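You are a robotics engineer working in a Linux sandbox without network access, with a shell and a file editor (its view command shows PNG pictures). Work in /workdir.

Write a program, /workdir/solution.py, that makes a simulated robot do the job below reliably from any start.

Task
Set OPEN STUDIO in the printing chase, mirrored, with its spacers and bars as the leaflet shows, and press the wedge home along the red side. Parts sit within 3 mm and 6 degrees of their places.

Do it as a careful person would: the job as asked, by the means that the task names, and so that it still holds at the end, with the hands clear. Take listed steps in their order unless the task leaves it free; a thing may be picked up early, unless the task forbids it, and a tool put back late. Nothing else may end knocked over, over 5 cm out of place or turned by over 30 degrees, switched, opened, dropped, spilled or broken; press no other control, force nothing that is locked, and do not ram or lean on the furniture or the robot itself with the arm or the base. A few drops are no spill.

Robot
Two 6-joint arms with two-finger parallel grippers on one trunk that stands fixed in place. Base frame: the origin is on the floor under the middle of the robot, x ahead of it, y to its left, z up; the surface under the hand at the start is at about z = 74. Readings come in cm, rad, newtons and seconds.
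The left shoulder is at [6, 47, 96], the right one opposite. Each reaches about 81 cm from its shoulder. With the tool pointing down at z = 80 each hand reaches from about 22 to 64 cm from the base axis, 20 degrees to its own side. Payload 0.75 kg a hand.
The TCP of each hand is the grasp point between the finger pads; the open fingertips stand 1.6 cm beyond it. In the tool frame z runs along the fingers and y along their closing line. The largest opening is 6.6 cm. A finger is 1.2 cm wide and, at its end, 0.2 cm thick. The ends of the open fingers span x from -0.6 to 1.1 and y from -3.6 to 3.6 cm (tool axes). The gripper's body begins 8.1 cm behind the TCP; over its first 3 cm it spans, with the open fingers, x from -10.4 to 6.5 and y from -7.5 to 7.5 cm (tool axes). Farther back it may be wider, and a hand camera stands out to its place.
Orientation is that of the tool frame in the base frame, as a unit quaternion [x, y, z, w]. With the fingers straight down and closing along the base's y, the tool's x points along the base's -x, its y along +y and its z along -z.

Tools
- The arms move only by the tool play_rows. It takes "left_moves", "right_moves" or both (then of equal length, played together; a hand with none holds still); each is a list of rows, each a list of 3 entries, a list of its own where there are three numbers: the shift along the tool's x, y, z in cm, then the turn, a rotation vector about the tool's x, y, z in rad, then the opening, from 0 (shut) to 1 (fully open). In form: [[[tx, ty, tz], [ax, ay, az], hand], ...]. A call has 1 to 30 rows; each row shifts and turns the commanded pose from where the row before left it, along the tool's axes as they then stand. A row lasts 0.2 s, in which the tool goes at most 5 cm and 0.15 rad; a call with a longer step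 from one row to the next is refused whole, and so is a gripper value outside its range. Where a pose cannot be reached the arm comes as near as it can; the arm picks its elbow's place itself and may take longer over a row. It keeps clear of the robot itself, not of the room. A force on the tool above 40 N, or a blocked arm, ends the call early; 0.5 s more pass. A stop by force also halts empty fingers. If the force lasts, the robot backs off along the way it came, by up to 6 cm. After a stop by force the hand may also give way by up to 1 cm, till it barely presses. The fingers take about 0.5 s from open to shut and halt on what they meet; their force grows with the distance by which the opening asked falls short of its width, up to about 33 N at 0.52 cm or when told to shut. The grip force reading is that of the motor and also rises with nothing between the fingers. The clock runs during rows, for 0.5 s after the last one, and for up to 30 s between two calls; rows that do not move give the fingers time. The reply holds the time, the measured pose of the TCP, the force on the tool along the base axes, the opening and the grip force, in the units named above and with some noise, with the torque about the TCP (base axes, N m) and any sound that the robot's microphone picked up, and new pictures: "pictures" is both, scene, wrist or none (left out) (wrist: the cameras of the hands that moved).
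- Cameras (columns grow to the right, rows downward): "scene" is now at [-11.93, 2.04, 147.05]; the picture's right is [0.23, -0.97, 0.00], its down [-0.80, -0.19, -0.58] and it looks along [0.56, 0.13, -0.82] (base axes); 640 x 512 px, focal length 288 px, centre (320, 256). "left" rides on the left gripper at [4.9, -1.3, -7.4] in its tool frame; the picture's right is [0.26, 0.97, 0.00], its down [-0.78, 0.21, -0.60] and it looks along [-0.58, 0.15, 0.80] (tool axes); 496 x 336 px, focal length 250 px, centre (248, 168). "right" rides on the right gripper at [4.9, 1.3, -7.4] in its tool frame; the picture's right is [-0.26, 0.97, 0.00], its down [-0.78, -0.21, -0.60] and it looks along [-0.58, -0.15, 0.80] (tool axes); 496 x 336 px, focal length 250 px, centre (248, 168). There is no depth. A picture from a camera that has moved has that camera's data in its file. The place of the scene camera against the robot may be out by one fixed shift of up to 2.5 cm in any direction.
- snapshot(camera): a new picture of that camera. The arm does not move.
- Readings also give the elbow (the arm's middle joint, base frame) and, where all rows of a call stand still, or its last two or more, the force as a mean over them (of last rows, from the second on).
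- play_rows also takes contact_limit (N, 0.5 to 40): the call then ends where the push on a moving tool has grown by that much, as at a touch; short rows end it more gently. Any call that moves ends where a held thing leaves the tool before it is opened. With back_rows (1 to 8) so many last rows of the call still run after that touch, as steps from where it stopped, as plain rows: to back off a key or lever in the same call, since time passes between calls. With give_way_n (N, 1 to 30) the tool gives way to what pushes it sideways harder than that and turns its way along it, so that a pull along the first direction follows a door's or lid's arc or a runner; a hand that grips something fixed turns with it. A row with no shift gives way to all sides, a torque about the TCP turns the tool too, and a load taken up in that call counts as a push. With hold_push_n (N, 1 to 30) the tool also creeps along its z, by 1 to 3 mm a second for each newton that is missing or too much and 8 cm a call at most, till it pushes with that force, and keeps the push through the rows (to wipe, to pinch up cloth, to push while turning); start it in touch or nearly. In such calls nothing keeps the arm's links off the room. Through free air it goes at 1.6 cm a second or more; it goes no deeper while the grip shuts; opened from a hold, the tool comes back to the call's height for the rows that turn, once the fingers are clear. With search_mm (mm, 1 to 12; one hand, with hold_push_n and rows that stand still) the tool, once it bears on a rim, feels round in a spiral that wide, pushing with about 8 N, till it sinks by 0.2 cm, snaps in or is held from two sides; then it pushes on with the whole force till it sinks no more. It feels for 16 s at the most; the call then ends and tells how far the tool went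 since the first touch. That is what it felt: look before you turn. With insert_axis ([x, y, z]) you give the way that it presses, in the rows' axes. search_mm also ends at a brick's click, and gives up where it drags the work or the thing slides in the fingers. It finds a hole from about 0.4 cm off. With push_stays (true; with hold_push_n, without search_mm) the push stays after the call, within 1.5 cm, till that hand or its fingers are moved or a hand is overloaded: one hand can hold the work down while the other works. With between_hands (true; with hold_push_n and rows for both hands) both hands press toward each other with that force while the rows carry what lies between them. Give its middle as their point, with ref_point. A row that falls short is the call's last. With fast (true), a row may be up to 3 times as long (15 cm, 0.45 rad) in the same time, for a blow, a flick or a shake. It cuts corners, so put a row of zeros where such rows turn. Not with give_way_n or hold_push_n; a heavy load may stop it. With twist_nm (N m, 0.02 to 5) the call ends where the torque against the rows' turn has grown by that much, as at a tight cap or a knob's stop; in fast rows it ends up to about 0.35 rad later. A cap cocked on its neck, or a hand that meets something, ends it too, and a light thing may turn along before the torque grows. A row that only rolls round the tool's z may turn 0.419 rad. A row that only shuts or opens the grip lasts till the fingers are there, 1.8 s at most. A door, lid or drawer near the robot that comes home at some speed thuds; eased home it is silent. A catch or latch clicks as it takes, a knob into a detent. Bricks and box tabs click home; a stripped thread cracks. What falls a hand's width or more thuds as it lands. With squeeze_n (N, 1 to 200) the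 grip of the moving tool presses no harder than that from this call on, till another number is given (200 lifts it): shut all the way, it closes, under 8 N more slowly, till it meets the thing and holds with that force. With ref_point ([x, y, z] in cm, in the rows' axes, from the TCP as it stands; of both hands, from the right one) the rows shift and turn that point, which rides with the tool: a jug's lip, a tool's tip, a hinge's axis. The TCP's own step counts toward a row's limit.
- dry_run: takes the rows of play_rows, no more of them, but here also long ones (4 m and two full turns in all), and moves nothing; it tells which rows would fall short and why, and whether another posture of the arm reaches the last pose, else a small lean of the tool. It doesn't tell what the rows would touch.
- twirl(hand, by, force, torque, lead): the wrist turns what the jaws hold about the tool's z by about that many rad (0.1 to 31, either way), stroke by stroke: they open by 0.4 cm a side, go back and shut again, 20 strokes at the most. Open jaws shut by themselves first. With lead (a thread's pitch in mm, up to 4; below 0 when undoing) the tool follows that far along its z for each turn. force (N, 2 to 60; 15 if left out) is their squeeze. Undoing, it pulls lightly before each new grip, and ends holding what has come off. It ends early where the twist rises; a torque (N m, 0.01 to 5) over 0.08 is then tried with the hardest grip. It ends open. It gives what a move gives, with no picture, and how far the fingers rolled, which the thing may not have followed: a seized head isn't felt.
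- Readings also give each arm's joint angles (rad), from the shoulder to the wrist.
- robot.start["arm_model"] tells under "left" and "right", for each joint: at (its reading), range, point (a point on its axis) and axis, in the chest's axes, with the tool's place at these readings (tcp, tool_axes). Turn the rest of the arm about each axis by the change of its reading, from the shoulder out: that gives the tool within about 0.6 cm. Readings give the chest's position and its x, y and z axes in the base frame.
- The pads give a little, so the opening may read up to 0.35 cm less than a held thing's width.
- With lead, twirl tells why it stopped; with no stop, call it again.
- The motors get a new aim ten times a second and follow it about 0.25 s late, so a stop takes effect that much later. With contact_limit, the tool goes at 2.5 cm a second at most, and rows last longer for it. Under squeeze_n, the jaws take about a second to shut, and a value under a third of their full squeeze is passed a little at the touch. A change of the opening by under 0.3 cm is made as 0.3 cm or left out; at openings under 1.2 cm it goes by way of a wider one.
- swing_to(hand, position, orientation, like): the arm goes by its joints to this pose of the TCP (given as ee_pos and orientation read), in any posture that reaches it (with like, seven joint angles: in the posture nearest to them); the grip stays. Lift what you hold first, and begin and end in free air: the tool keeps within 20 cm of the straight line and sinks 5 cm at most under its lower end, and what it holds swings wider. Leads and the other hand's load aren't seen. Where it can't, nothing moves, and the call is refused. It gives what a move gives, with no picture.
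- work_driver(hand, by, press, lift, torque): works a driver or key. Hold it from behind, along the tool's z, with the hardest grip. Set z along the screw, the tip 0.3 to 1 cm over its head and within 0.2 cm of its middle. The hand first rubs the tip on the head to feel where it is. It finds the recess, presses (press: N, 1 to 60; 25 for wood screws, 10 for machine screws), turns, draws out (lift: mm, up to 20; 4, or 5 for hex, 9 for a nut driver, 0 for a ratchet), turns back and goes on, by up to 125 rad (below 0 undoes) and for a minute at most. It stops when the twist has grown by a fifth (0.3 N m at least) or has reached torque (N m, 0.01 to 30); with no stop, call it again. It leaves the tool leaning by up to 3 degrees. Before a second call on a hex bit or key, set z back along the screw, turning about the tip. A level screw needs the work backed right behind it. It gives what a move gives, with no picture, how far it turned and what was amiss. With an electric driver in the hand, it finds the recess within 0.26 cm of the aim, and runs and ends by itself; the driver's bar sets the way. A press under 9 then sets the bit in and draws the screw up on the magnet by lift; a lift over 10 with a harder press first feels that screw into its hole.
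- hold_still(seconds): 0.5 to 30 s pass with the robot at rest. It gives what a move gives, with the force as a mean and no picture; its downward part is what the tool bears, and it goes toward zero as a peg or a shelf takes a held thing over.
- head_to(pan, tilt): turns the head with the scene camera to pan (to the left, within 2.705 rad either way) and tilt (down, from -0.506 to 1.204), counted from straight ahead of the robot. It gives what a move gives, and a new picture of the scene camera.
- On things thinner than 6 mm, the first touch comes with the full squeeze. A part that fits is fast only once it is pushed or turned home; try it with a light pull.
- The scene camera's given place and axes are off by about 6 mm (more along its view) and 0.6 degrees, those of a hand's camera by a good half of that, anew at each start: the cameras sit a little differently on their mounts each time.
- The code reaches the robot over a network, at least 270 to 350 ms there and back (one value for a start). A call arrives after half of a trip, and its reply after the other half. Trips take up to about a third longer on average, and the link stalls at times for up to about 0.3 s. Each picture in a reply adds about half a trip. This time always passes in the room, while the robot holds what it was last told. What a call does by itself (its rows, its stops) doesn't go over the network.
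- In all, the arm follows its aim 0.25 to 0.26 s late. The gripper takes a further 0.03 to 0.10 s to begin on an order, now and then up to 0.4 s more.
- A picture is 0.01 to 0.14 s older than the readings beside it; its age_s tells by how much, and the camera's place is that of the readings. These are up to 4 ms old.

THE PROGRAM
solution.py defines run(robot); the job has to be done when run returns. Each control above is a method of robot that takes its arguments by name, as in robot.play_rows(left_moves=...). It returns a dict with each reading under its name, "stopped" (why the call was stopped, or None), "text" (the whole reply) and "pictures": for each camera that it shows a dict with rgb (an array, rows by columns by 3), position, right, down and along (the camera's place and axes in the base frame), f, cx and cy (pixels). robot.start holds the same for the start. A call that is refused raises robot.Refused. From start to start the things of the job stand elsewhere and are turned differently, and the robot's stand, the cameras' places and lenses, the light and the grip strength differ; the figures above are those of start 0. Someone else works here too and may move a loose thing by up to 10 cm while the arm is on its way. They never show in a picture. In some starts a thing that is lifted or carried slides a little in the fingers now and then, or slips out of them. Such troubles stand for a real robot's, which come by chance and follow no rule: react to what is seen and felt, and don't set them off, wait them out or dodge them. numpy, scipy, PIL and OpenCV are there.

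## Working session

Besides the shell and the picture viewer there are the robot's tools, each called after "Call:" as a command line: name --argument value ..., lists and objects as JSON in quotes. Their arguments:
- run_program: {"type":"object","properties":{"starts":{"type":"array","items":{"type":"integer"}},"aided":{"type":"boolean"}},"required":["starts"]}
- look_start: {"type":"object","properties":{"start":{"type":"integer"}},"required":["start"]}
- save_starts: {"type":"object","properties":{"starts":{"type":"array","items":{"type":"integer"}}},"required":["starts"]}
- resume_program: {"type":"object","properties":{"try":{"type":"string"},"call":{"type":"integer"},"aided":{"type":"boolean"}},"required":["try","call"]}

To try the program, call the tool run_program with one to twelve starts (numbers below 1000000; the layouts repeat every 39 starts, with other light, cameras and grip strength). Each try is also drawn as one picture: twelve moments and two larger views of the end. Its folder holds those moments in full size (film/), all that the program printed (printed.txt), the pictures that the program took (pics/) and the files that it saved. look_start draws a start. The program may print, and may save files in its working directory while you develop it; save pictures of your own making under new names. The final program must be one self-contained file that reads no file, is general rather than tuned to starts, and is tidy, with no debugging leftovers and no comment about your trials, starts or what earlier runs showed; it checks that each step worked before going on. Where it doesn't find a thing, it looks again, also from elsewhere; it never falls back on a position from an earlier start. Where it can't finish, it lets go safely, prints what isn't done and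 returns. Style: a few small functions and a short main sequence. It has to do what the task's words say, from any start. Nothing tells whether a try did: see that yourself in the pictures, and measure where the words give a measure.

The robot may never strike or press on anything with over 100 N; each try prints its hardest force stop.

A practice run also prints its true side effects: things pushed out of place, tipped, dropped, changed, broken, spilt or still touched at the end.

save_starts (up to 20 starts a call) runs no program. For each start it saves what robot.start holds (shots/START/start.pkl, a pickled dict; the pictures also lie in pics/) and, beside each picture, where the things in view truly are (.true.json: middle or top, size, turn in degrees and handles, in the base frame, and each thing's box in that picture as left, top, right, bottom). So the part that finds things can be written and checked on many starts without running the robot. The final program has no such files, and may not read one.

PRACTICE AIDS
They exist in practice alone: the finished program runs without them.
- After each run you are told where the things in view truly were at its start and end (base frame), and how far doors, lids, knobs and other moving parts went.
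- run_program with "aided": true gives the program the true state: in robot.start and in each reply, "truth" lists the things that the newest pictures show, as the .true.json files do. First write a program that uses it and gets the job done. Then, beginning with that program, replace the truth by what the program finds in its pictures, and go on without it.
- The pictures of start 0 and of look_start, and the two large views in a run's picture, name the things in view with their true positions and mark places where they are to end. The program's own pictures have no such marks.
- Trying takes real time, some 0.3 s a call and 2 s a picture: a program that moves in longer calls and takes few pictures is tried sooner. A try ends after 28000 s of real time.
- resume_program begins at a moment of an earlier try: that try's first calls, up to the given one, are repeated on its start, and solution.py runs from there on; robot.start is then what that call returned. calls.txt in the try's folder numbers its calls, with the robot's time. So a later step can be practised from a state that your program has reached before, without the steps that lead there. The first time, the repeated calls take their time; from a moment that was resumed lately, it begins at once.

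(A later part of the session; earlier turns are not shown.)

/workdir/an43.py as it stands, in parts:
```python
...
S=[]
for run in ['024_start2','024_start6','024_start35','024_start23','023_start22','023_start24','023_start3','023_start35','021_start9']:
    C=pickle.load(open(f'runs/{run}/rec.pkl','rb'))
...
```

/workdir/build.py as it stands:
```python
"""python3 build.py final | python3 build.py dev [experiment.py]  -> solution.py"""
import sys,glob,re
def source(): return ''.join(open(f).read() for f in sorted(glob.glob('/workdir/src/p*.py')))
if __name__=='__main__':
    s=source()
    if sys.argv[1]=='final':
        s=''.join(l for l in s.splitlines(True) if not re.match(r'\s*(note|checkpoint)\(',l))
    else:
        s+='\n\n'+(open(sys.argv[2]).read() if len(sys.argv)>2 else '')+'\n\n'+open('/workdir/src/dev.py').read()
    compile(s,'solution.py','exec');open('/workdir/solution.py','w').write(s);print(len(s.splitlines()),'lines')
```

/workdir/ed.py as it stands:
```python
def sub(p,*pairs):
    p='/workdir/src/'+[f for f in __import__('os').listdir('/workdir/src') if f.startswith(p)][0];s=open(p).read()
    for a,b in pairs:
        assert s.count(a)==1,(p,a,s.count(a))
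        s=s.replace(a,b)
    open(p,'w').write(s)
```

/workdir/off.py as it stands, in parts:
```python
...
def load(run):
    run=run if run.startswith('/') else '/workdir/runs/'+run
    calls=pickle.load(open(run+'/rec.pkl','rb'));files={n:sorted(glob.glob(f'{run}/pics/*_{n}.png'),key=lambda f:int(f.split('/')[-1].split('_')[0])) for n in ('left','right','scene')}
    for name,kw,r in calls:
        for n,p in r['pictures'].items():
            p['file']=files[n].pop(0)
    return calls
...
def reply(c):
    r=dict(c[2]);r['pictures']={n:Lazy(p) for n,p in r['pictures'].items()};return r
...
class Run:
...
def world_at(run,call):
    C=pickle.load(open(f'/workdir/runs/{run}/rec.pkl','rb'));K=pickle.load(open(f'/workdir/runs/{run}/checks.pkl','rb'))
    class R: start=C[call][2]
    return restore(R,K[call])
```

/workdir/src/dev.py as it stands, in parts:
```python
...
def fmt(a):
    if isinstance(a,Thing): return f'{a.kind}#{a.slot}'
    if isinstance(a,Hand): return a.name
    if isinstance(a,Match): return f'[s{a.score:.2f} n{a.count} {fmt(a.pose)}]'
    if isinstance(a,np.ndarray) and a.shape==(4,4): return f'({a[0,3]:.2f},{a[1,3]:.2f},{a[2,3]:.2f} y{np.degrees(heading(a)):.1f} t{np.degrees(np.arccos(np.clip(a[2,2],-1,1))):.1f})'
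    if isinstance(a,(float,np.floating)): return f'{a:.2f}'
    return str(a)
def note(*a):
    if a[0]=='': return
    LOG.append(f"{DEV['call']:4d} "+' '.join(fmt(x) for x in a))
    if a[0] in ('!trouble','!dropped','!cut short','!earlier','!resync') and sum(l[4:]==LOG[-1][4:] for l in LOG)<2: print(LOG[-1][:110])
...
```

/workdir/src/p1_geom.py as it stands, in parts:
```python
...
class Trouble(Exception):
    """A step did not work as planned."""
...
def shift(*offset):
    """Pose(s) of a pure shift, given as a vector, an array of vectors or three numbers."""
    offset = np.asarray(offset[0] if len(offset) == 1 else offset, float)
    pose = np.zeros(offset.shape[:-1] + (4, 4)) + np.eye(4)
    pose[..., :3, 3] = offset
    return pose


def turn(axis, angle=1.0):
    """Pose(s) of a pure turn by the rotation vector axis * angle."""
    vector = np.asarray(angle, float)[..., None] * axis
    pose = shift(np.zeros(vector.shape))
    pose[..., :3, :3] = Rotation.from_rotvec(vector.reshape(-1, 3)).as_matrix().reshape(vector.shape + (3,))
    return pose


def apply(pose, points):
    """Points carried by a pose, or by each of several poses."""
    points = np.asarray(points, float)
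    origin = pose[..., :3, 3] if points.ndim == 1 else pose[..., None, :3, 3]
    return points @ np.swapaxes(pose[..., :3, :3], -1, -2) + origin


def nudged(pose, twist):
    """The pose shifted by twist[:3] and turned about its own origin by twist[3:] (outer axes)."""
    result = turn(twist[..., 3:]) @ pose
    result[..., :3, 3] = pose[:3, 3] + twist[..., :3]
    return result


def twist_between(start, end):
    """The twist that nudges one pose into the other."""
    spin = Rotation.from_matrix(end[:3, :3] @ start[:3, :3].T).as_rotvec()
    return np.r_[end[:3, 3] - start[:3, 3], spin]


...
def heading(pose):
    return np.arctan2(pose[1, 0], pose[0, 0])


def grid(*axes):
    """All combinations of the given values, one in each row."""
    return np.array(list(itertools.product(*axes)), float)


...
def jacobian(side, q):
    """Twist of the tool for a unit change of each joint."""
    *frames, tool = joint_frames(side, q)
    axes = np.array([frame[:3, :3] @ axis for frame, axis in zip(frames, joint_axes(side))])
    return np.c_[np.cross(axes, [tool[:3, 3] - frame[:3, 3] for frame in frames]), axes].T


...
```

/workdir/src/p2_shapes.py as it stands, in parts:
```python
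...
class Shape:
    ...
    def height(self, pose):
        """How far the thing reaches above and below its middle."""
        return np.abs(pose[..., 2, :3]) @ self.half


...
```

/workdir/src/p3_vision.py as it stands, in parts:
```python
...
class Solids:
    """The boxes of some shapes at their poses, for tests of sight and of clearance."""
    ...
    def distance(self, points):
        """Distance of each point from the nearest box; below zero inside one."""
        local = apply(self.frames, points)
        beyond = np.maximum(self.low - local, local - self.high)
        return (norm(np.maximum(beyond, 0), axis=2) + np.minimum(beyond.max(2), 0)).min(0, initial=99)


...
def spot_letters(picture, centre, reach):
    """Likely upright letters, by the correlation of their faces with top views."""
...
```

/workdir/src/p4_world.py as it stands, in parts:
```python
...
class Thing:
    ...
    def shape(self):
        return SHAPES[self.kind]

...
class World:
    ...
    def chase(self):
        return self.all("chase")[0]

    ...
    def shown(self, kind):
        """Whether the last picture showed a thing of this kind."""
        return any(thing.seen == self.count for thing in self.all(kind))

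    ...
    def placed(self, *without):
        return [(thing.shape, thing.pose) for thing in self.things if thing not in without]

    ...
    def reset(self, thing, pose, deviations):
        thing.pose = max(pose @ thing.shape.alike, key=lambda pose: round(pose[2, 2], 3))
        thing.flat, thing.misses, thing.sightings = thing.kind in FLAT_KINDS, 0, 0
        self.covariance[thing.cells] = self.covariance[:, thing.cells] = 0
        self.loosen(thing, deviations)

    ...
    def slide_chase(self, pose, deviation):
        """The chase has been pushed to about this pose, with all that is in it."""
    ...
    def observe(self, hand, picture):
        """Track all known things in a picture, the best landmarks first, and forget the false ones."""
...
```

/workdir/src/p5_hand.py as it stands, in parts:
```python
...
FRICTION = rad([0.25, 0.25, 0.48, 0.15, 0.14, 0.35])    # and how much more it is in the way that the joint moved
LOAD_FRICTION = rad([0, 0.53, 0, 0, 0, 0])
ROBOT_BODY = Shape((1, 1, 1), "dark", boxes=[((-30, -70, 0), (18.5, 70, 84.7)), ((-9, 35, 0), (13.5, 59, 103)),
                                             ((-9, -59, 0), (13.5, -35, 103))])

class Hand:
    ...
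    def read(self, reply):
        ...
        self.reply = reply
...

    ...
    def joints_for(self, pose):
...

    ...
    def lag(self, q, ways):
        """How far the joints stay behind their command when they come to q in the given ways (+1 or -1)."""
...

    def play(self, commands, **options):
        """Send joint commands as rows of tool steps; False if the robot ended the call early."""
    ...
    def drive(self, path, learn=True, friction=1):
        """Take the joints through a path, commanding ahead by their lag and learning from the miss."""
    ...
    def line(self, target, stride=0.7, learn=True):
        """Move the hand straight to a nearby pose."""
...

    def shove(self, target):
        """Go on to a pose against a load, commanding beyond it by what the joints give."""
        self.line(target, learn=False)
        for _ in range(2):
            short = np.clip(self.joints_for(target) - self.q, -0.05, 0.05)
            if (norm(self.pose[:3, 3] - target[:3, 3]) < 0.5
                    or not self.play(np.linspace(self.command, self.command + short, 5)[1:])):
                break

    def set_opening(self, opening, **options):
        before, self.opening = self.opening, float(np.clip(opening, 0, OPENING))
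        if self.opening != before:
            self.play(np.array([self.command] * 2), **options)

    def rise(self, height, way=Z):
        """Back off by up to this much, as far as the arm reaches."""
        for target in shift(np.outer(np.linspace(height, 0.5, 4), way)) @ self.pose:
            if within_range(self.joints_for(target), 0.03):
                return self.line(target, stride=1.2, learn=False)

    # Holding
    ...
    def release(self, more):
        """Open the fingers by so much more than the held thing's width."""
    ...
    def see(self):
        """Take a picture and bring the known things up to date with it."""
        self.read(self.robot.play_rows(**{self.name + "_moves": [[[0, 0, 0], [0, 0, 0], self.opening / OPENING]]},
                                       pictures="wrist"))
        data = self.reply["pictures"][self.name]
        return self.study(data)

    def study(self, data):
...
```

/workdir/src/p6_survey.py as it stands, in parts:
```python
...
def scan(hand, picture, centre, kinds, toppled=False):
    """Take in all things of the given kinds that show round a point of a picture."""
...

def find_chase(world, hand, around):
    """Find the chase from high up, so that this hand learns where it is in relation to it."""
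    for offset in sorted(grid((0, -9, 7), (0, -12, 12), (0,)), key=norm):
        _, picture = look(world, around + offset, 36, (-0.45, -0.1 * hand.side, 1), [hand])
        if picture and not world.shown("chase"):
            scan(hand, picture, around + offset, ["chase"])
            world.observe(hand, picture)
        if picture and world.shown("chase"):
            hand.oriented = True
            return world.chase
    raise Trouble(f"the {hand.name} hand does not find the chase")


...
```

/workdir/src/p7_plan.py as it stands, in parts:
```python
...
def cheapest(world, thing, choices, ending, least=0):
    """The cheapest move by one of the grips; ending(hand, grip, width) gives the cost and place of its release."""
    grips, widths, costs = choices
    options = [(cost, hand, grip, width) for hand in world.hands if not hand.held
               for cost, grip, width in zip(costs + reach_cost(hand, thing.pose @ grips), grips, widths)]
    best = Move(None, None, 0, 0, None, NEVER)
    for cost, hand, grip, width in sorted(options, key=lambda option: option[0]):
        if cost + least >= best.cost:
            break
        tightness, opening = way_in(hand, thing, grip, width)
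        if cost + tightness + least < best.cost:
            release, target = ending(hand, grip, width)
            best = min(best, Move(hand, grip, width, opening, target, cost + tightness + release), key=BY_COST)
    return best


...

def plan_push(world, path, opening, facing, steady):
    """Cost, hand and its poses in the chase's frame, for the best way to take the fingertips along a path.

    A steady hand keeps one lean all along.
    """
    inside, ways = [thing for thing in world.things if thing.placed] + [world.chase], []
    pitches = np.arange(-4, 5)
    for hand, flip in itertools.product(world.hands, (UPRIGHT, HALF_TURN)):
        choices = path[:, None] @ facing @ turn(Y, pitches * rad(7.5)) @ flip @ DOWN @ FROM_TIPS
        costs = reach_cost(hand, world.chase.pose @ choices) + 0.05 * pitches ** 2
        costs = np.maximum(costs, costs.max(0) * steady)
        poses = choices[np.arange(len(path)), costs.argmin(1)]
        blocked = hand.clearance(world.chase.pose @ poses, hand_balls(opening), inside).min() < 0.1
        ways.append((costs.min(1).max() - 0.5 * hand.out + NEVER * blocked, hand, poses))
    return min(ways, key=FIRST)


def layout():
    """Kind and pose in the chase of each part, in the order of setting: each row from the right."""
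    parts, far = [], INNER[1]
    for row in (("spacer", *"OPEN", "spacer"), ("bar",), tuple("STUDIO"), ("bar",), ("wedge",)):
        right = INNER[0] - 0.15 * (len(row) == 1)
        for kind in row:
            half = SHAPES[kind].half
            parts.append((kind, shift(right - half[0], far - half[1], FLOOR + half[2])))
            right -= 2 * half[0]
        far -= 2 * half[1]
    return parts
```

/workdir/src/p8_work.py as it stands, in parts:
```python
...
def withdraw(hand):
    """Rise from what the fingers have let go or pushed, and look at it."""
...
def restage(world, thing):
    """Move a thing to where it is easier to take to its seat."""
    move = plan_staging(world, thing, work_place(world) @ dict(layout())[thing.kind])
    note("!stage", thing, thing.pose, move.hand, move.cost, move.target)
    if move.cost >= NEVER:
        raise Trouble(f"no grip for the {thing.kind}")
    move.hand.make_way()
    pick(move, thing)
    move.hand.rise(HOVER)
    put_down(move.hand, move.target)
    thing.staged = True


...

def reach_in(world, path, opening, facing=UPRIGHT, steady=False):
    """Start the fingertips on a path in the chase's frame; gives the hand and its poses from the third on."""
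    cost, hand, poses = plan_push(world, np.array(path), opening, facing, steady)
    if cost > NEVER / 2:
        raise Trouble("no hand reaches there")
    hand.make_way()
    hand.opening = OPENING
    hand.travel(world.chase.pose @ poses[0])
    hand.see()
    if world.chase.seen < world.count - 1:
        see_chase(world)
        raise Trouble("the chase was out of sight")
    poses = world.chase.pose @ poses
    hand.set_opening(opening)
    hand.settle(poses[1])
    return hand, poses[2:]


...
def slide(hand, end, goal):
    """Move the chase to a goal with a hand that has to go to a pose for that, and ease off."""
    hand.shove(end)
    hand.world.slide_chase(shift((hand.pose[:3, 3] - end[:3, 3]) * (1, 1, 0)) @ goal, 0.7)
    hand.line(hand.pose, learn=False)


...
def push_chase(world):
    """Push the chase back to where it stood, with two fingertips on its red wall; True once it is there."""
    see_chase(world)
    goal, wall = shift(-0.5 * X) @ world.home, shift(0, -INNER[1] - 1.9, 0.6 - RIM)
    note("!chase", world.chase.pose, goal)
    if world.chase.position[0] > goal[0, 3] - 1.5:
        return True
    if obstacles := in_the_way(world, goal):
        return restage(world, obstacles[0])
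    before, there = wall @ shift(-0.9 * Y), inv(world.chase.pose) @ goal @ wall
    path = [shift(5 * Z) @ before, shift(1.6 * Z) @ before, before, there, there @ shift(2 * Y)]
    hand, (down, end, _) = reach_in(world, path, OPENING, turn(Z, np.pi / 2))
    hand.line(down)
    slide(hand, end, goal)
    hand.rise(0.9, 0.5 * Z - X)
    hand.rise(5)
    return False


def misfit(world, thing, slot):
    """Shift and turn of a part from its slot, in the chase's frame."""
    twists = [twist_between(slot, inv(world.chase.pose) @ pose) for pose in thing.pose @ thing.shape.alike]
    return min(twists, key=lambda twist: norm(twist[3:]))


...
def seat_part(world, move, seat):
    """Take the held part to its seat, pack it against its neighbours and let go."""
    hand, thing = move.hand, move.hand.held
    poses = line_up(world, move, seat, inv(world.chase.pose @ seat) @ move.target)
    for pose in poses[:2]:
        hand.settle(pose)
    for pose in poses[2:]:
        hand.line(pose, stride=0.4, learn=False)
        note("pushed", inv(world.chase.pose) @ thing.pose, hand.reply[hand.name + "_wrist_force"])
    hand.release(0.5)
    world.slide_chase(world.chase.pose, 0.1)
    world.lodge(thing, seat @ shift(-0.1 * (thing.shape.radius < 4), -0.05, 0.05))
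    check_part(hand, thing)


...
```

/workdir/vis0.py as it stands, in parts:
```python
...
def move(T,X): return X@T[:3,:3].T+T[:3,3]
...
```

```bash
cd /workdir && cat > e_tmp.py <<'E'
from ed import sub
s=open('src/p5_hand.py').read()
a=s.index('    def shove');b=s.index('    def set_opening')
s=s[:a]+'''    def shove(self, target):
        """Go on to a pose against friction, in steps, commanding ahead by what the joints give under the force."""
        start, way, force = self.pose, twist_between(self.pose, target), 0
        ahead = way[:3] / norm(way[:3])
        for share in (*np.linspace(0, 1, int(norm(way[:3]) / 2) + 2)[1:], 1, 1):
            goal = nudged(start, way * share)
            q = self.joints_for(goal)
            command = q + self.lag(q, 0) + force * ahead @ jacobian(self.side, q)[:3] / STIFFNESS
            moved = self.play(np.linspace(self.command, command, 5)[1:])
            short = (goal - self.pose)[:3, 3] @ ahead
            force = np.clip(force + 2.5 * short, 0, 24)
            note("shove", short, force, (goal - self.pose)[:3, 3], self.reply[self.name + "_wrist_force"])
            if not moved or short > 3.5 or (share == 1 and short < 0.5):
                break

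    def ease(self, offset):
        """Take the force off what the hand presses on, by a step too short to carry anything away."""
        self.drive(self.joints_for(shift(offset) @ self.pose)[None], learn=False, friction=0.8)

'''+s[b:]
open('src/p5_hand.py','w').write(s)
sub('p5',('''LOAD_FRICTION = rad([0, 0.53, 0, 0, 0, 0])
''','''LOAD_FRICTION = rad([0, 0.53, 0, 0, 0, 0])
STIFFNESS = np.array([68, 110, 150, 60, 130, 20]) * 100  # N cm a rad
'''))
sub('p7',
('''    for cost, hand, grip, width in sorted(options, key=lambda option: option[0]):''','''    for cost, hand, grip, width in sorted(options, key=FIRST)[:1500]:'''),
('''def plan_push(world, path, opening, facing, steady):''','''def plan_push(world, path, opening, facing=UPRIGHT, steady=False, touched=None):'''),
('''    inside, ways = [thing for thing in world.things if thing.placed] + [world.chase], []
''','''    inside, ways = [touched] if touched else [thing for thing in world.things if thing.placed] + [world.chase], []
'''),
('''def layout():''','''def roomier_place(world, thing):
    """The short shift that slides a thing most freely away from what is round it."""
    ways = [length * np.array([np.cos(angle), np.sin(angle), 0])
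            for length in (1, 1.7, 2.5) for angle in heading(world.chase.pose) + rad(np.arange(0, 360, 22.5))]
    outline = apply(thing.pose, grid(*[np.linspace(-0.97, 0.97, 5)] * 3) * thing.shape.half)
    outline[:, 2], solids = np.maximum(outline[:, 2], outline[:, 2].min() + 0.5), Solids(world.placed(thing))

    def room(way):
        gaps = [solids.distance(outline + share * way) for share in (0.3, 0.6, 1)]
        return np.minimum(gaps[-1], 1.2).mean() + 10 * np.minimum(gaps, 0).mean()
    return max(ways, key=room)


def layout():'''))
sub('p8',
('''def reach_in(world, path, opening, facing=UPRIGHT, steady=False):''','''def reach_in(world, path, opening, **manner):'''),
('''np.array(path), opening, facing, steady)''','''np.array(path), opening, **manner)'''),
('''    hand, (down, end, _) = reach_in(world, path, OPENING, turn(Z, np.pi / 2))''','''    hand, (down, end, _) = reach_in(world, path, OPENING, facing=turn(Z, np.pi / 2) @ turn(Y, -0.39))'''),
('''    hand.line(hand.pose, learn=False)
''','''    hand.ease(0 * Z)
'''),
('''    hand.release(0.5)
''','''    push = (poses[-1] - poses[-2])[:3, 3] * (1, 1, 0)
    hand.ease(-0.04 * push / norm(push) - 0.12 * Z)
    note("eased", inv(world.chase.pose) @ thing.pose, hand.reply[hand.name + "_wrist_force"])
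    hand.release(0.5)
'''),
('''    if move.cost >= NEVER:
        raise Trouble(f"no grip for the {thing.kind}")
''','''    if move.cost >= NEVER:
        return drag(world, thing)
'''),
('''def misfit(''','''def drag(world, thing):
    """Press the shut fingertips on a thing that cannot be gripped, and slide it to where it has more room."""
    way, top = roomier_place(world, thing), thing.position + thing.shape.height(thing.pose) * Z
    stations = top + np.outer((4, 1, 0), Z)
    path = shift(apply(inv(world.chase.pose), np.r_[stations, [top + way]]))
    facing = min((turn(Z, angle) for angle in rad([0, 90, 45, 135])),
                 key=lambda facing: plan_push(world, path, 0, facing, True, thing)[0])
    note("!drag", thing, thing.pose, way)
    hand, poses = reach_in(world, path, 0, facing=facing, steady=True, touched=thing)
    for pose in shift(-0.6 * Z) @ poses:
        hand.line(pose, stride=0.4, learn=False)
    world.reset(thing, shift(0.8 * way) @ thing.pose, TUMBLED * (2, 2, 0.5, 0.5, 0.5, 1.5))
    withdraw(hand)


def misfit('''))
sub('p6',
('''def find_chase(''','''def follow_forme(world, picture, around):
    """Find a chase that is too full to show its outline by the letters that are set in it."""
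    spots, letters = spot_letters(picture, around, 16), [thing for thing in world.forme if thing.kind in LETTERS]

    def support(motion):
        return sum(kind == thing.kind and norm(apply(motion, thing.position)[:2] - pose[:2, 3]) < 1.2
                   for _, kind, pose in spots for thing in letters)
    motions = [shift(*pose[:2, 3], 0) @ turn(Z, heading(pose @ flip) - heading(thing.pose)) @ shift(-thing.position * (1, 1, 0))
               for _, kind, pose in spots for thing in letters if kind == thing.kind for flip in thing.shape.alike]
    motion = max(motions, key=support, default=None)
    if motions and support(motion) >= max(3, len(letters) / 2):
        world.slide_chase(motion @ world.chase.pose, 1)


def find_chase('''),
('''            scan(hand, picture, around + offset, ["chase"])
''','''            follow_forme(world, picture, around + offset)
            scan(hand, picture, around + offset, ["chase"])
'''))
E
python3 e_tmp.py; export OMP_NUM_THREADS=1; python3 - <<'E'
from off import *
import off
P=turn(Z,-np.pi/2)@turn(Z,np.pi/2)@turn(Y,-0.39)@DOWN;print('tool z',P[:3,2],'tool x',P[:3,0])
for run,cp,calls in (('024_start0',None,range(711,730)),('024_start1',None,range(628,648))):
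    K=pickle.load(open(f'runs/{run}/checks.pkl','rb'));R=Run(run)
    for c in [c for c in R.snaps if c in calls][:5]:
        w=world_at(run,max(K));h=w.hands[0];h.oriented=True;h.read(R.calls[c][2]);p=h.study(reply(R.calls[c])['pictures']['left']);a=w.shown('chase')
        follow_forme(w,p,w.chase.position);m=fmt(w.chase.pose);w.observe(h,p);print(run,c,a,m,w.shown('chase'),fmt(w.chase.pose),sum(t.seen==w.count for t in w.forme))
for run,c in (('024_start3',521),('024_start36',526)):
    K=pickle.load(open(f'runs/{run}/checks.pkl','rb'));w=world_at(run,max(K));t=w.all('I')[0];print(fmt(t.pose),roomier_place(w,t))
    def fake(world,path,opening,**m): c,h,p=plan_push(world,path,opening,**m);print(c,h.name,[fmt(x) for x in p]);raise Trouble()
    off.reach_in=fake;t0=time.time()
    try: restage(w,t)
    except Trouble: print(time.time()-t0)
E
```

```text
tool z [ 0.38  0.   -0.92] tool x [-0.92  0.   -0.38]
024_start0 713 False (40.61,2.17,74.82 y-90.1 t0.1) True (40.55,2.14,74.82 y-89.5 t0.1) 13
024_start0 715 False (40.61,2.30,74.82 y-90.0 t0.1) True (40.60,2.22,74.82 y-89.5 t0.1) 13
024_start0 717 False (40.60,2.33,74.82 y-90.1 t0.1) True (40.60,2.18,74.82 y-89.6 t0.1) 3
024_start0 719 False (40.64,2.39,74.82 y-89.7 t0.1) True (40.66,2.23,74.82 y-89.5 t0.1) 6
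024_start0 721 False (40.48,2.23,74.82 y-89.7 t0.1) True (40.56,2.12,74.82 y-89.5 t0.1) 3
024_start1 629 False (44.52,11.52,74.80 y-89.8 t0.1) True (44.44,11.58,74.80 y-89.7 t0.1) 14
024_start1 631 False (44.39,11.64,74.80 y-90.0 t0.1) True (44.40,11.65,74.80 y-90.0 t0.1) 9
024_start1 633 False (44.36,11.52,74.80 y-89.8 t0.1) True (44.31,11.58,74.80 y-89.9 t0.1) 13
024_start1 635 False (44.39,11.64,74.80 y-90.0 t0.1) True (44.49,11.54,74.80 y-89.7 t0.1) 3
024_start1 637 False (44.23,11.64,74.80 y-90.0 t0.1) True (44.30,11.58,74.80 y-90.2 t0.1) 5
(35.64,-1.32,75.01 y109.2 t90.0) [-0.93 -0.36  0.  ]
-0.45 left ['(-5.02,-1.02,6.47 y180.0 t172.5)', '(-5.02,-1.01,3.47 y180.0 t172.5)', '(-5.03,-1.00,2.47 y180.0 t172.5)', '(-4.64,-1.93,2.47 y180.0 t172.5)']
11.606382608413696
(39.81,9.60,75.04 y98.9 t90.0) [-0.91 -0.42  0.  ]
-0.5 left ['(-4.82,-1.37,6.45 y180.0 t180.0)', '(-4.82,-1.35,3.45 y180.0 t180.0)', '(-4.82,-1.35,2.45 y180.0 t180.0)', '(-4.44,-2.27,2.45 y180.0 t180.0)']
11.529186010360718
```

```bash
cd /workdir && cat > e_tmp.py <<'E'
from ed import sub
sub('p7',
('''    outline = apply(thing.pose, grid(*[np.linspace(-0.97, 0.97, 5)] * 3) * thing.shape.half)
    outline[:, 2], solids = np.maximum(outline[:, 2], outline[:, 2].min() + 0.5), Solids(world.placed(thing))
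''','''    outline = apply(thing.pose, grid(*[np.linspace(-0.97, 0.97, 5)] * 3) * thing.shape.half)
    outline[:, 2], solids = outline[:, 2].min() + 1, Solids(world.placed(thing))
'''),('np.minimum(gaps[-1], 1.2)','np.minimum(gaps[-1], 1)'))
sub('p8',('[top + way]]','[top + way * (1 + 0.7 / norm(way))]]'),('shift(0.8 * way)','shift(way)'))
E
python3 e_tmp.py; cat resume.py; for r in 024_start0 024_start1 024_start3 024_start36; do python3 resume.py $r | tail -c 200; done
```

```text
"""python3 resume.py RUN CALL [experiment.py] : build a dev solution that goes on from a checkpoint"""
import sys,pickle,base64,zlib,subprocess
K=pickle.load(open(f'/workdir/runs/{sys.argv[1]}/checks.pkl','rb'))
if len(sys.argv)<3: print(sorted(K));sys.exit()
blob=base64.b64encode(zlib.compress(K[int(sys.argv[2])])).decode()
body=open(sys.argv[3]).read() if len(sys.argv)>3 else 'def go_on(robot,world): _whole(robot,world)\n'
open('/tmp/exp.py','w').write(f'''import base64,zlib
_whole=run
def run(robot):
    go_on(robot,restore(robot,zlib.decompress(base64.b64decode("{blob}"))))
'''+body)
subprocess.run(['python3','/workdir/build.py','dev','/tmp/exp.py'])
[63, 78, 87, 96, 105, 128, 156, 177, 197, 225, 248, 278, 307, 319, 346, 367, 390, 415, 437, 460, 480, 501, 538, 550, 562, 578, 580, 589, 591, 594, 596, 599, 601, 604, 642, 685, 699]
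[71, 82, 112, 133, 158, 176, 196, 221, 234, 250, 280, 305, 321, 344, 368, 389, 415, 437, 461, 484, 518, 532, 575, 590]
[88, 98, 118, 144, 165, 182, 205, 232, 245, 261, 287, 302, 328, 339, 365, 388, 421, 446, 470, 488, 517, 521]
[71, 82, 104, 128, 151, 176, 201, 227, 244, 264, 290, 301, 325, 350, 362, 389, 406, 429, 456, 474, 501, 521, 526]
```

```bash
cd /workdir && ls && wc src/*.py && cat build.py resume.py && cat src/p8_work.py
```

```text
an1.py
an10.py
an11.py
an12.py
an13.py
an14.py
an15.py
an16.py
an2.py
an20.py
an21.py
an22.py
an23.py
an24.py
an25.py
an3.py
an30.py
an31.py
an32.py
an33.py
an34.py
an35.py
an36.py
an37.py
an38.py
an39.py
an4.py
an40.py
an41.py
an42.py
an43.py
an5.py
an6.py
an7.py
an8.py
an9.py
build.py
calls.py
camerr.py
e2.py
e3.py
e4.py
e5.py
e6.py
e7.py
e8.py
e9.py
e_old.py
e_tmp.py
ed.py
finds.pkl
finger.pkl
finger2.pkl
kin0.py
mont.py
montage.py
o1.txt
o2.txt
off.py
pics
replay.py
resume.py
runs
shots
show.py
solution.py
src
start0
tab.py
v
vis0.py
xlib.py
    90    413   5818 src/dev.py
   136    676   4894 src/p1_geom.py
   181   1412   9580 src/p2_shapes.py
   357   2553  19921 src/p3_vision.py
   351   2453  19906 src/p4_world.py
   331   2072  18114 src/p5_hand.py
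   107    739   5710 src/p6_survey.py
   244   1749  13081 src/p7_plan.py
   463   2461  19918 src/p8_work.py
  2260  14528 116942 total
"""python3 build.py final | python3 build.py dev [experiment.py]  -> solution.py"""
import sys,glob,re
def source(): return ''.join(open(f).read() for f in sorted(glob.glob('/workdir/src/p*.py')))
if __name__=='__main__':
    s=source()
    if sys.argv[1]=='final':
        s=''.join(l for l in s.splitlines(True) if not re.match(r'\s*(note|checkpoint)\(',l))
    else:
        s+='\n\n'+(open(sys.argv[2]).read() if len(sys.argv)>2 else '')+'\n\n'+open('/workdir/src/dev.py').read()
    compile(s,'solution.py','exec');open('/workdir/solution.py','w').write(s);print(len(s.splitlines()),'lines')
"""python3 resume.py RUN CALL [experiment.py] : build a dev solution that goes on from a checkpoint"""
import sys,pickle,base64,zlib,subprocess
K=pickle.load(open(f'/workdir/runs/{sys.argv[1]}/checks.pkl','rb'))
if len(sys.argv)<3: print(sorted(K));sys.exit()
blob=base64.b64encode(zlib.compress(K[int(sys.argv[2])])).decode()
body=open(sys.argv[3]).read() if len(sys.argv)>3 else 'def go_on(robot,world): _whole(robot,world)\n'
open('/tmp/exp.py','w').write(f'''import base64,zlib
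_whole=run
def run(robot):
    go_on(robot,restore(robot,zlib.decompress(base64.b64decode("{blob}"))))
'''+body)
subprocess.run(['python3','/workdir/build.py','dev','/tmp/exp.py'])


# ---------------------------------------------------------------- picking up and putting down

PRESS = 0.25                # how far a part is sent beyond what it is to touch
BAR_GAP = 1.25              # room for a finger between a bar that is let go and its row


def pick(move, thing, squeeze=200):
    """Look at a thing from just over its grip, then take it."""
    hand, world = move.hand, move.hand.world
    hand.opening = OPENING
    for _ in range(2):
        planned = thing.pose
        hand.travel(approach(thing.pose, move.grip, [HOVER])[0])
        hand.see()
        if thing.seen < world.count or thing not in world.things:
            thing.misses = max(thing.misses, 1)
            raise Trouble(f"the {thing.kind} is not where it was")
        change = twist_between(planned, thing.pose)
        if norm(change[3:]) > 0.4 or not hand.reaches(thing.pose @ move.grip):
            raise Trouble(f"the {thing.kind} lies otherwise than it seemed")
        if norm(change[:3]) < 1:
            break
    tightness, hand.opening = way_in(hand, thing, move.grip, move.width)
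    if tightness >= NEVER:
        raise Trouble(f"no room for the fingers beside the {thing.kind}")
    hover, *way = approach(thing.pose, move.grip, (HOVER, 1.5, 0))
    try:
        for pose in way:
            hand.settle(pose, 0.12)
        hand.take(thing, move.width, squeeze)
    except Trouble:
        hand.line(hover)
        raise


def check_load(hand):
    """Take a picture and make sure that the thing is still in the fingers."""
    hand.see()
    if abs(hand.width - hand.held_width) > 0.4 or hand.held.seen < hand.world.count:
        raise Trouble(f"the {hand.held.kind} does not sit in the fingers as it should")


def withdraw(hand):
    """Rise from what the fingers have let go or pushed, and look at it."""
    hand.rise(HOVER)
    hand.opening = OPENING
    hand.rise(2.5)
    return hand.see()


def put_down(hand, target):
    """Carry the held thing to a pose on the table, let go and look at it."""
    thing, planned = hand.held, hand.grasp
    hand.travel(shift(HOVER * Z) @ target @ inv(planned))
    hand.see()
    pose = target @ inv(hand.grasp)
    if not (hand.reaches(pose) and hand.clearance(pose[None], hand_balls(OPENING))[0] > 0):
        pose = target @ inv(planned)
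        pose[2, 3] += TABLE + 0.1 + thing.shape.height(pose @ hand.grasp) - (pose @ hand.grasp)[2, 3]
    hand.line(shift(0.6 * Z) @ pose)
    hand.line(pose, learn=False)
    hand.release(1.0)
    withdraw(hand)


def stow(hand):
    """Put the held thing down on the nearest free place, the way up that suits the grip."""
    thing = hand.held
    level = levelled(DOWN @ hand.grasp)
    spots = free_spots(hand.world, thing, shift(-level[:3, 3]) @ level)
    spots[:, 2, 3] += 0.1
    poses = spots @ inv(hand.grasp)
    costs = reach_cost(hand, poses) + 0.05 * norm(spots[:, :3, 3] - thing.position, axis=1)
    for k in np.argsort(costs)[:(costs < NEVER).sum()]:
        if hand.clearance(poses[k][None], hand_balls(round(hand.held_width + 1.2, 1)))[0] > 0.1:
            return put_down(hand, spots[k])
    raise Trouble(f"no free place for the {thing.kind}")


def restage(world, thing):
    """Move a thing to where it is easier to take to its seat."""
    move = plan_staging(world, thing, work_place(world) @ dict(layout())[thing.kind])
    note("!stage", thing, thing.pose, move.hand, move.cost, move.target)
    if move.cost >= NEVER:
        return drag(world, thing)
    move.hand.make_way()
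    pick(move, thing)
    move.hand.rise(HOVER)
    put_down(move.hand, move.target)
    thing.staged = True


def gauge(world, spacer):
    """Feel how wide a spacer is, for it looks the same when it lies on its side."""
    grips, widths, costs = grip_choices(spacer.kind, spacer.pose)
    move = cheapest(world, spacer, (grips, widths, costs + NEVER * (widths > 2)), lambda *_: (0, None))
    if move.cost > 4:
        return restage(world, spacer)
    move.hand.make_way()
    pick(move, spacer, squeeze=10)
    note("!gauge", spacer, move.hand.width, move.width)
    if (move.hand.width > 1.71) != (move.width > 1.75):
        spacer.pose = spacer.pose @ turn(Y, np.pi / 2)
    move.hand.release(1)
    move.hand.rise(HOVER)
    spacer.gauged = True


def hand_over(world, wedge, seat):
    """Pass a lying wedge to the other hand, which takes it by its top; gives that hand's move to the seat."""
    move = plan_handover(world, wedge, seat)
    note("!handover", wedge.pose, move.hand, move.cost, move.grip, move.target)
    if move.cost >= NEVER:
        restage(world, wedge)
        raise Trouble("the wedge lay too awkwardly to be passed on")
    giver = move.hand
    giver.make_way()
    pick(move, wedge)
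    giver.rise(HOVER)
    giver.travel(move.target @ inv(giver.grasp))
    check_load(giver)
    wedge.held = False
    world.reset(wedge, wedge.pose, TUMBLED * (1.5, 1.5, 2, 0.5, 0.5, 0.5))
    move = plan_seating(world, wedge, seat)
    note("!taking", wedge.pose, move.hand, move.cost, move.grip)
    if move.cost >= NEVER:
        raise Trouble("the other hand cannot take the wedge")
    move.hand.out = True
    pick(move, wedge)
    giver.release(1.5)
    giver.rise(4, -giver.pose[:3, 2])
    giver.park()
    return move


def recover(world):
    """Get the hands free and empty, should a step have gone wrong."""
    for hand in world.hands:
        if hand.held and hand.width < hand.held_width - 0.4:
            thing = hand.held
            note("!dropped", thing, thing.pose)
            hand.release(1)
            thing.misses, thing.gauged = 1, False
        if hand.out and hand.pose[2, 3] < TABLE + 5:
            hand.rise(HOVER)
    for hand in world.hands:
        if hand.held:
            hand.make_way()
            stow(hand)


def persist(aim, tries, step, world, *arguments):
    """Repeat a step till it tells that its aim is met."""
    cause = "too many steps"
    for _ in range(tries):
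        try:
            recover(world)
            if step(world, *arguments):
                return
        except Trouble as trouble:
            note("!trouble", trouble)
            cause = trouble
    raise Trouble(f"could not {aim} ({cause})")


# ---------------------------------------------------------------- pushing with the fingertips

def reach_in(world, path, opening, **manner):
    """Start the fingertips on a path in the chase's frame; gives the hand and its poses from the third on."""
    cost, hand, poses = plan_push(world, np.array(path), opening, **manner)
    if cost > NEVER / 2:
        raise Trouble("no hand reaches there")
    hand.make_way()
    hand.opening = OPENING
    hand.travel(world.chase.pose @ poses[0])
    hand.see()
    if world.chase.seen < world.count - 1:
        see_chase(world)
        raise Trouble("the chase was out of sight")
    poses = world.chase.pose @ poses
    hand.set_opening(opening)
    hand.settle(poses[1])
    return hand, poses[2:]


def see_chase(world):
    """Look at the chase where it should be, or else search for it."""
    place = world.chase.position
    hand, picture = look(world, place, 22)
    if not (picture and world.shown("chase")):
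        find_chase(world, hand or world.hands[0], place)


def in_the_way(world, goal):
    """The loose parts that the chase would run into on its way to a goal."""
    way = twist_between(world.chase.pose, goal)
    lane = Solids([(SHAPES["chase"], nudged(world.chase.pose, way * share)) for share in (0.5, 1)])
    return [thing for thing in world.loose() if lane.distance(apply(thing.pose, thing.shape.corners)).min() < 1.5]


def slide(hand, end, goal):
    """Move the chase to a goal with a hand that has to go to a pose for that, and ease off."""
    hand.shove(end)
    hand.world.slide_chase(shift((hand.pose[:3, 3] - end[:3, 3]) * (1, 1, 0)) @ goal, 0.7)
    hand.ease(0 * Z)


def draw_chase(world):
    """Take the empty chase by its red wall and draw it to the work place; True once it is there."""
    see_chase(world)
    goal, wall = work_place(world), shift(0, -INNER[1] - 0.6, FLOOR + 0.35)
    note("!chase", world.chase.pose, goal)
    if norm(twist_between(world.chase.pose, goal) * (1, 0.4, 0, 0, 0, 10)) < 1.4:
        return True
    if obstacles := in_the_way(world, goal):
        return restage(world, obstacles[0])
    path = [shift(5 * Z) @ wall, shift(1.5 * Z) @ wall, wall, inv(world.chase.pose) @ goal @ wall]
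    hand, (grip, end) = reach_in(world, path, 3.4, steady=True)
    hand.settle(grip, 0.2)
    hand.set_opening(0, squeeze_n=200)
    if hand.width > 0.7:
        slide(hand, end, goal)
    hand.set_opening(3.4)
    hand.rise(5)
    return False


def push_chase(world):
    """Push the chase back to where it stood, with two fingertips on its red wall; True once it is there."""
    see_chase(world)
    goal, wall = shift(-0.5 * X) @ world.home, shift(0, -INNER[1] - 1.9, 0.6 - RIM)
    note("!chase", world.chase.pose, goal)
    if world.chase.position[0] > goal[0, 3] - 1.5:
        return True
    if obstacles := in_the_way(world, goal):
        return restage(world, obstacles[0])
    before, there = wall @ shift(-0.9 * Y), inv(world.chase.pose) @ goal @ wall
    path = [shift(5 * Z) @ before, shift(1.6 * Z) @ before, before, there, there @ shift(2 * Y)]
    hand, (down, end, _) = reach_in(world, path, OPENING, facing=turn(Z, np.pi / 2) @ turn(Y, -0.39))
    hand.line(down)
    slide(hand, end, goal)
    hand.rise(0.9, 0.5 * Z - X)
    hand.rise(5)
    return False


def drag(world, thing):
    """Press the shut fingertips on a thing that cannot be gripped, and slide it to where it has more room."""
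    way, top = roomier_place(world, thing), thing.position + thing.shape.height(thing.pose) * Z
    stations = top + np.outer((4, 1, 0), Z)
    path = shift(apply(inv(world.chase.pose), np.r_[stations, [top + way * (1 + 0.7 / norm(way))]]))
    facing = min((turn(Z, angle) for angle in rad([0, 90, 45, 135])),
                 key=lambda facing: plan_push(world, path, 0, facing, True, thing)[0])
    note("!drag", thing, thing.pose, way)
    hand, poses = reach_in(world, path, 0, facing=facing, steady=True, touched=thing)
    for pose in shift(-0.6 * Z) @ poses:
        hand.line(pose, stride=0.4, learn=False)
    world.reset(thing, shift(way) @ thing.pose, TUMBLED * (2, 2, 0.5, 0.5, 0.5, 1.5))
    withdraw(hand)


def misfit(world, thing, slot):
    """Shift and turn of a part from its slot, in the chase's frame."""
    twists = [twist_between(slot, inv(world.chase.pose) @ pose) for pose in thing.pose @ thing.shape.alike]
    return min(twists, key=lambda twist: norm(twist[3:]))


def sits(world, thing, slot):
    """Whether a part is on the chase's floor and near enough to its slot to be pushed home."""
    limits = {"bar": (0.45, 2.0, 0.3, 0.3, 0.04, 0.12), "wedge": (0.45, 0.6, 0.9, 0.3, 0.05, 0.05)}
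    near = np.abs(misfit(world, thing, slot)) < limits.get(thing.kind, (1.2, 0.8, 0.35, 0.2, 0.25, 0.3))
    return near.all() and thing.misses < 2


def check_part(hand, thing):
    """Rise from a part in the chase, and see from there and from the red side how it lies."""
    first = withdraw(hand)
    _, second = look(hand.world, thing.position, 11 + 1.3 * thing.shape.radius, (-0.8, 0, 1), [hand, hand.other])
    hand.world.examine(thing, first, second or first)


def push_bar(world, bar, slot):
    """Push a bar up against its row with the back of one finger, nearer to the end that lags."""
    off = misfit(world, bar, slot)
    x, home = -np.clip(100 * off[5], -3, 3), slot[1, 3] - bar.shape.half[1]
    start = home + off[1] + x * off[5] - 0.75
    stations = (start, 5), (start, 1.45), (start + 1.1, 1.35), (start + 0.6, 0.8), (home - 0.1, 0.85), (home - 1, 1)
    hand, poses = reach_in(world, shift([(x, y - 2, FLOOR + z) for y, z in stations]), 4.0)
    for pose in poses:
        hand.line(pose, stride=0.4, learn=False)
    world.slide_chase(world.chase.pose, 0.2)
    world.lodge(bar, slot @ shift(0, -0.1, 0))
    withdraw(hand)
    note("!pushed", bar, misfit(world, bar, slot), bar.seen == world.count, true_misfit(bar.kind, slot))


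def press_wedge(world, wedge, slot):
    """Press on the wedge with the shut fingertips, harder and harder, till it snaps home."""
    off = misfit(world, wedge, slot)
    top = (RANDOM.uniform(-3, 3) * wedge.pressed, off[1], wedge.shape.half[2] + max(off[2], 0))
    hand, (touch,) = reach_in(world, slot @ shift(top + np.outer((4, 1, 0), Z)), 0)
    hand.line(touch, learn=False)
    wedge.pressed = True
    for force in (12, 20, 30):
        hand.play([hand.command] * 8, hold_push_n=force)
        note("!press", force, inv(world.chase.pose) @ hand.pose @ inv(FROM_TIPS), hand.reply[hand.name + "_wrist_force"])
        if world.snapped:
            break
    hand.play([hand.command] * 8, hold_push_n=1)
    world.lodge(wedge, slot @ shift(0, -0.15, 0.05))
    check_part(hand, wedge)
    note("!pressed", misfit(world, wedge, slot), wedge.seen == world.count, true_misfit("wedge", slot))


# ---------------------------------------------------------------- setting the parts

def seat_of(kind, slot):
    """Where in the chase a part is let go."""
    return slot @ shift(0, {"bar": -BAR_GAP, "wedge": -0.15}.get(kind, 0), 0)


def way_to_seat(world, hand, seat, lift):
    """Poses in the chase's frame that bring the held part down beside its seat, then up against its neighbours."""
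    half, (x, y, _) = hand.held.shape.half, seat[:3, 3]
    if half[0] > 4:         # a long part goes in one end first
        end = shift(half[0] * hand.side, 0, -half[2])
        tilted, side = seat @ end @ turn(Y, 0.09 * hand.side) @ inv(end), hand.side * X
        return [shift(-0.3 * side + 2.7 * Z) @ tilted, shift(-0.3 * side + 0.5 * Z) @ tilted,
                shift((0.15 + PRESS) * side + 0.5 * Z) @ tilted, shift(0.2 * side + lift * Z) @ seat]
    outlines = [apply(inv(world.chase.pose) @ other.pose, other.shape.corners) for other in world.things if other.placed]
    edge = min([corners[:, 0].min() for corners in outlines if abs(corners[:, 1].mean() - y) < 1.2], default=INNER[0])
    left = np.clip(edge - half[0] - x, -1.5, 0) - 0.42
    steps = [(left, -0.45, 2.7), (left, -0.45, lift + 0.1), (PRESS, PRESS, lift)]
    if x - half[0] < 1 - INNER[0]:      # the last of a row meets its neighbour while still over the rim
        steps[1:] = (left, -0.45, 1.65), (PRESS, -0.45, 1.55), (PRESS, -0.45, lift), (0, -0.1, lift)
    return list(shift(steps) @ seat)


def line_up(world, move, seat, turned):
    """Hover over a seat and see how the held part sits in the fingers; gives the hand's poses from there on."""
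    hand, thing = move.hand, move.hand.held
    for attempt in range(3):
        hover = world.chase.pose @ way_to_seat(world, hand, seat, 0)[0] @ turned @ inv(hand.grasp)
        if attempt and norm(twist_between(hand.pose, hover) * (1, 1, 1, 8, 8, 8)) < 0.8:
            break
        hand.make_way()
        hand.travel(hover)
        check_load(hand)
        if not (attempt or world.shown("chase")):
            see_chase(world)
    to_hand = turned @ inv(hand.grasp)
    lift = lift_needed(hand, thing, world.chase.pose @ seat @ to_hand, move.width)
    poses = world.chase.pose @ np.array(way_to_seat(world, hand, seat, min(lift, 1))) @ to_hand
    if lift >= NEVER or not hand.reaches(poses).all():
        raise Trouble(f"the {thing.kind} cannot be set with this grip")
    return poses


def seat_part(world, move, seat):
    """Take the held part to its seat, pack it against its neighbours and let go."""
    hand, thing = move.hand, move.hand.held
    poses = line_up(world, move, seat, inv(world.chase.pose @ seat) @ move.target)
    for pose in poses[:2]:
        hand.settle(pose)
    for pose in poses[2:]:
        hand.line(pose, stride=0.4, learn=False)
        note("pushed", inv(world.chase.pose) @ thing.pose, hand.reply[hand.name + "_wrist_force"])
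    push = (poses[-1] - poses[-2])[:3, 3] * (1, 1, 0)
    hand.ease(-0.04 * push / norm(push) - 0.12 * Z)
    note("eased", inv(world.chase.pose) @ thing.pose, hand.reply[hand.name + "_wrist_force"])
    hand.release(0.5)
    world.slide_chase(world.chase.pose, 0.1)
    world.lodge(thing, seat @ shift(-0.1 * (thing.shape.radius < 4), -0.05, 0.05))
    check_part(hand, thing)


def fetch(world, kind, slot):
    """Take one step toward having a part of this kind in its slot."""
    seat = seat_of(kind, slot)
    loose = [thing for thing in world.all(kind) if not thing.placed]
    if not any(thing.sure for thing in loose):
        return search(world, [kind], loose[0].position if loose else world.home[:3, 3])
    strays = [thing for thing in world.loose() if thing.sure and world.in_chase(thing)]
    if strays and (len(strays) > 1 or strays[0].kind != kind):
        return restage(world, max(strays, key=lambda thing: thing.position @ (0, 1, 9)))
    moves = [(plan_seating(world, thing, world.chase.pose @ seat), thing) for thing in strays or loose if thing.sure]
    move, thing = min(moves, key=lambda pair: pair[0].cost)
    if kind == "spacer" and not thing.gauged:
        return gauge(world, thing)
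    if kind == "wedge" and not thing.upright:
        move = hand_over(world, thing, world.chase.pose @ seat)
    elif move.cost > (NEVER - 1 if thing.staged else 6):
        return restage(world, thing)
    else:
        move.hand.make_way()
        pick(move, thing)
        move.hand.rise(HOVER)
    world.snapped = False
    seat_part(world, move, seat)
    note("!set", thing, move.hand, move.cost, misfit(world, thing, slot), thing.seen == world.count, true_misfit(kind, slot))
    return world.forme.append(thing)


def check_row(world):
    """Count a part that does not sit in the row being set as loose again, and those after it too."""
    first = max([number + 1 for number, thing in enumerate(world.forme[:-1]) if thing.kind == "bar"], default=0)
    for number, (thing, (_, slot)) in enumerate(zip(world.forme, layout())):
        note("!earlier" if not sits(world, thing, slot) else "", thing, thing.misses, misfit(world, thing, slot))
        if number >= first and not sits(world, thing, slot):
            for later in world.forme[number:]:
                later.placed = False
            del world.forme[number:]
            return


def set_part(world, number):
    """Work on a part of the forme; True once it sits in its slot, a bar against its row, the wedge home."""
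    checkpoint(world)
    if world.snapped and len(world.forme) == len(layout()):
        return True
    check_row(world)
    if len(world.forme) <= number:
        return fetch(world, *layout()[len(world.forme)])
    thing, (kind, slot) = world.forme[number], layout()[number]
    if kind == "bar" and misfit(world, thing, slot)[1] < -0.33:
        return push_bar(world, thing, slot)
    return press_wedge(world, thing, slot) if kind == "wedge" else True


def withdraw_arms(world):
    """Put down whatever is still held and move both hands clear of the work."""
    recover(world)
    for hand in sorted(world.hands, key=lambda hand: not hand.out):
        hand.park()
    return True


def fill_chase(world):
    if world.home is None:
        persist("find the things", 3, survey, world)
        persist("draw the chase nearer", 12, draw_chase, world)
    for number, (kind, _) in list(enumerate(layout()))[max(len(world.forme) - 1, 0):]:
        persist(f"set the {kind}, part {number + 1} of {len(layout())}", 24, set_part, world, number)


def return_chase(world):
    if world.home is not None:
        persist("push the chase back", 8, push_chase, world)


def clear_hands(world):
    persist("move the hands clear", 3, withdraw_arms, world)


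def run(robot, world=None):
    world = world or World(robot)
    for work in (fill_chase, return_chase, clear_hands):
        try:
            work(world)
        except (Trouble, robot.Refused) as trouble:
            print(f"Not done: {trouble}.")
```

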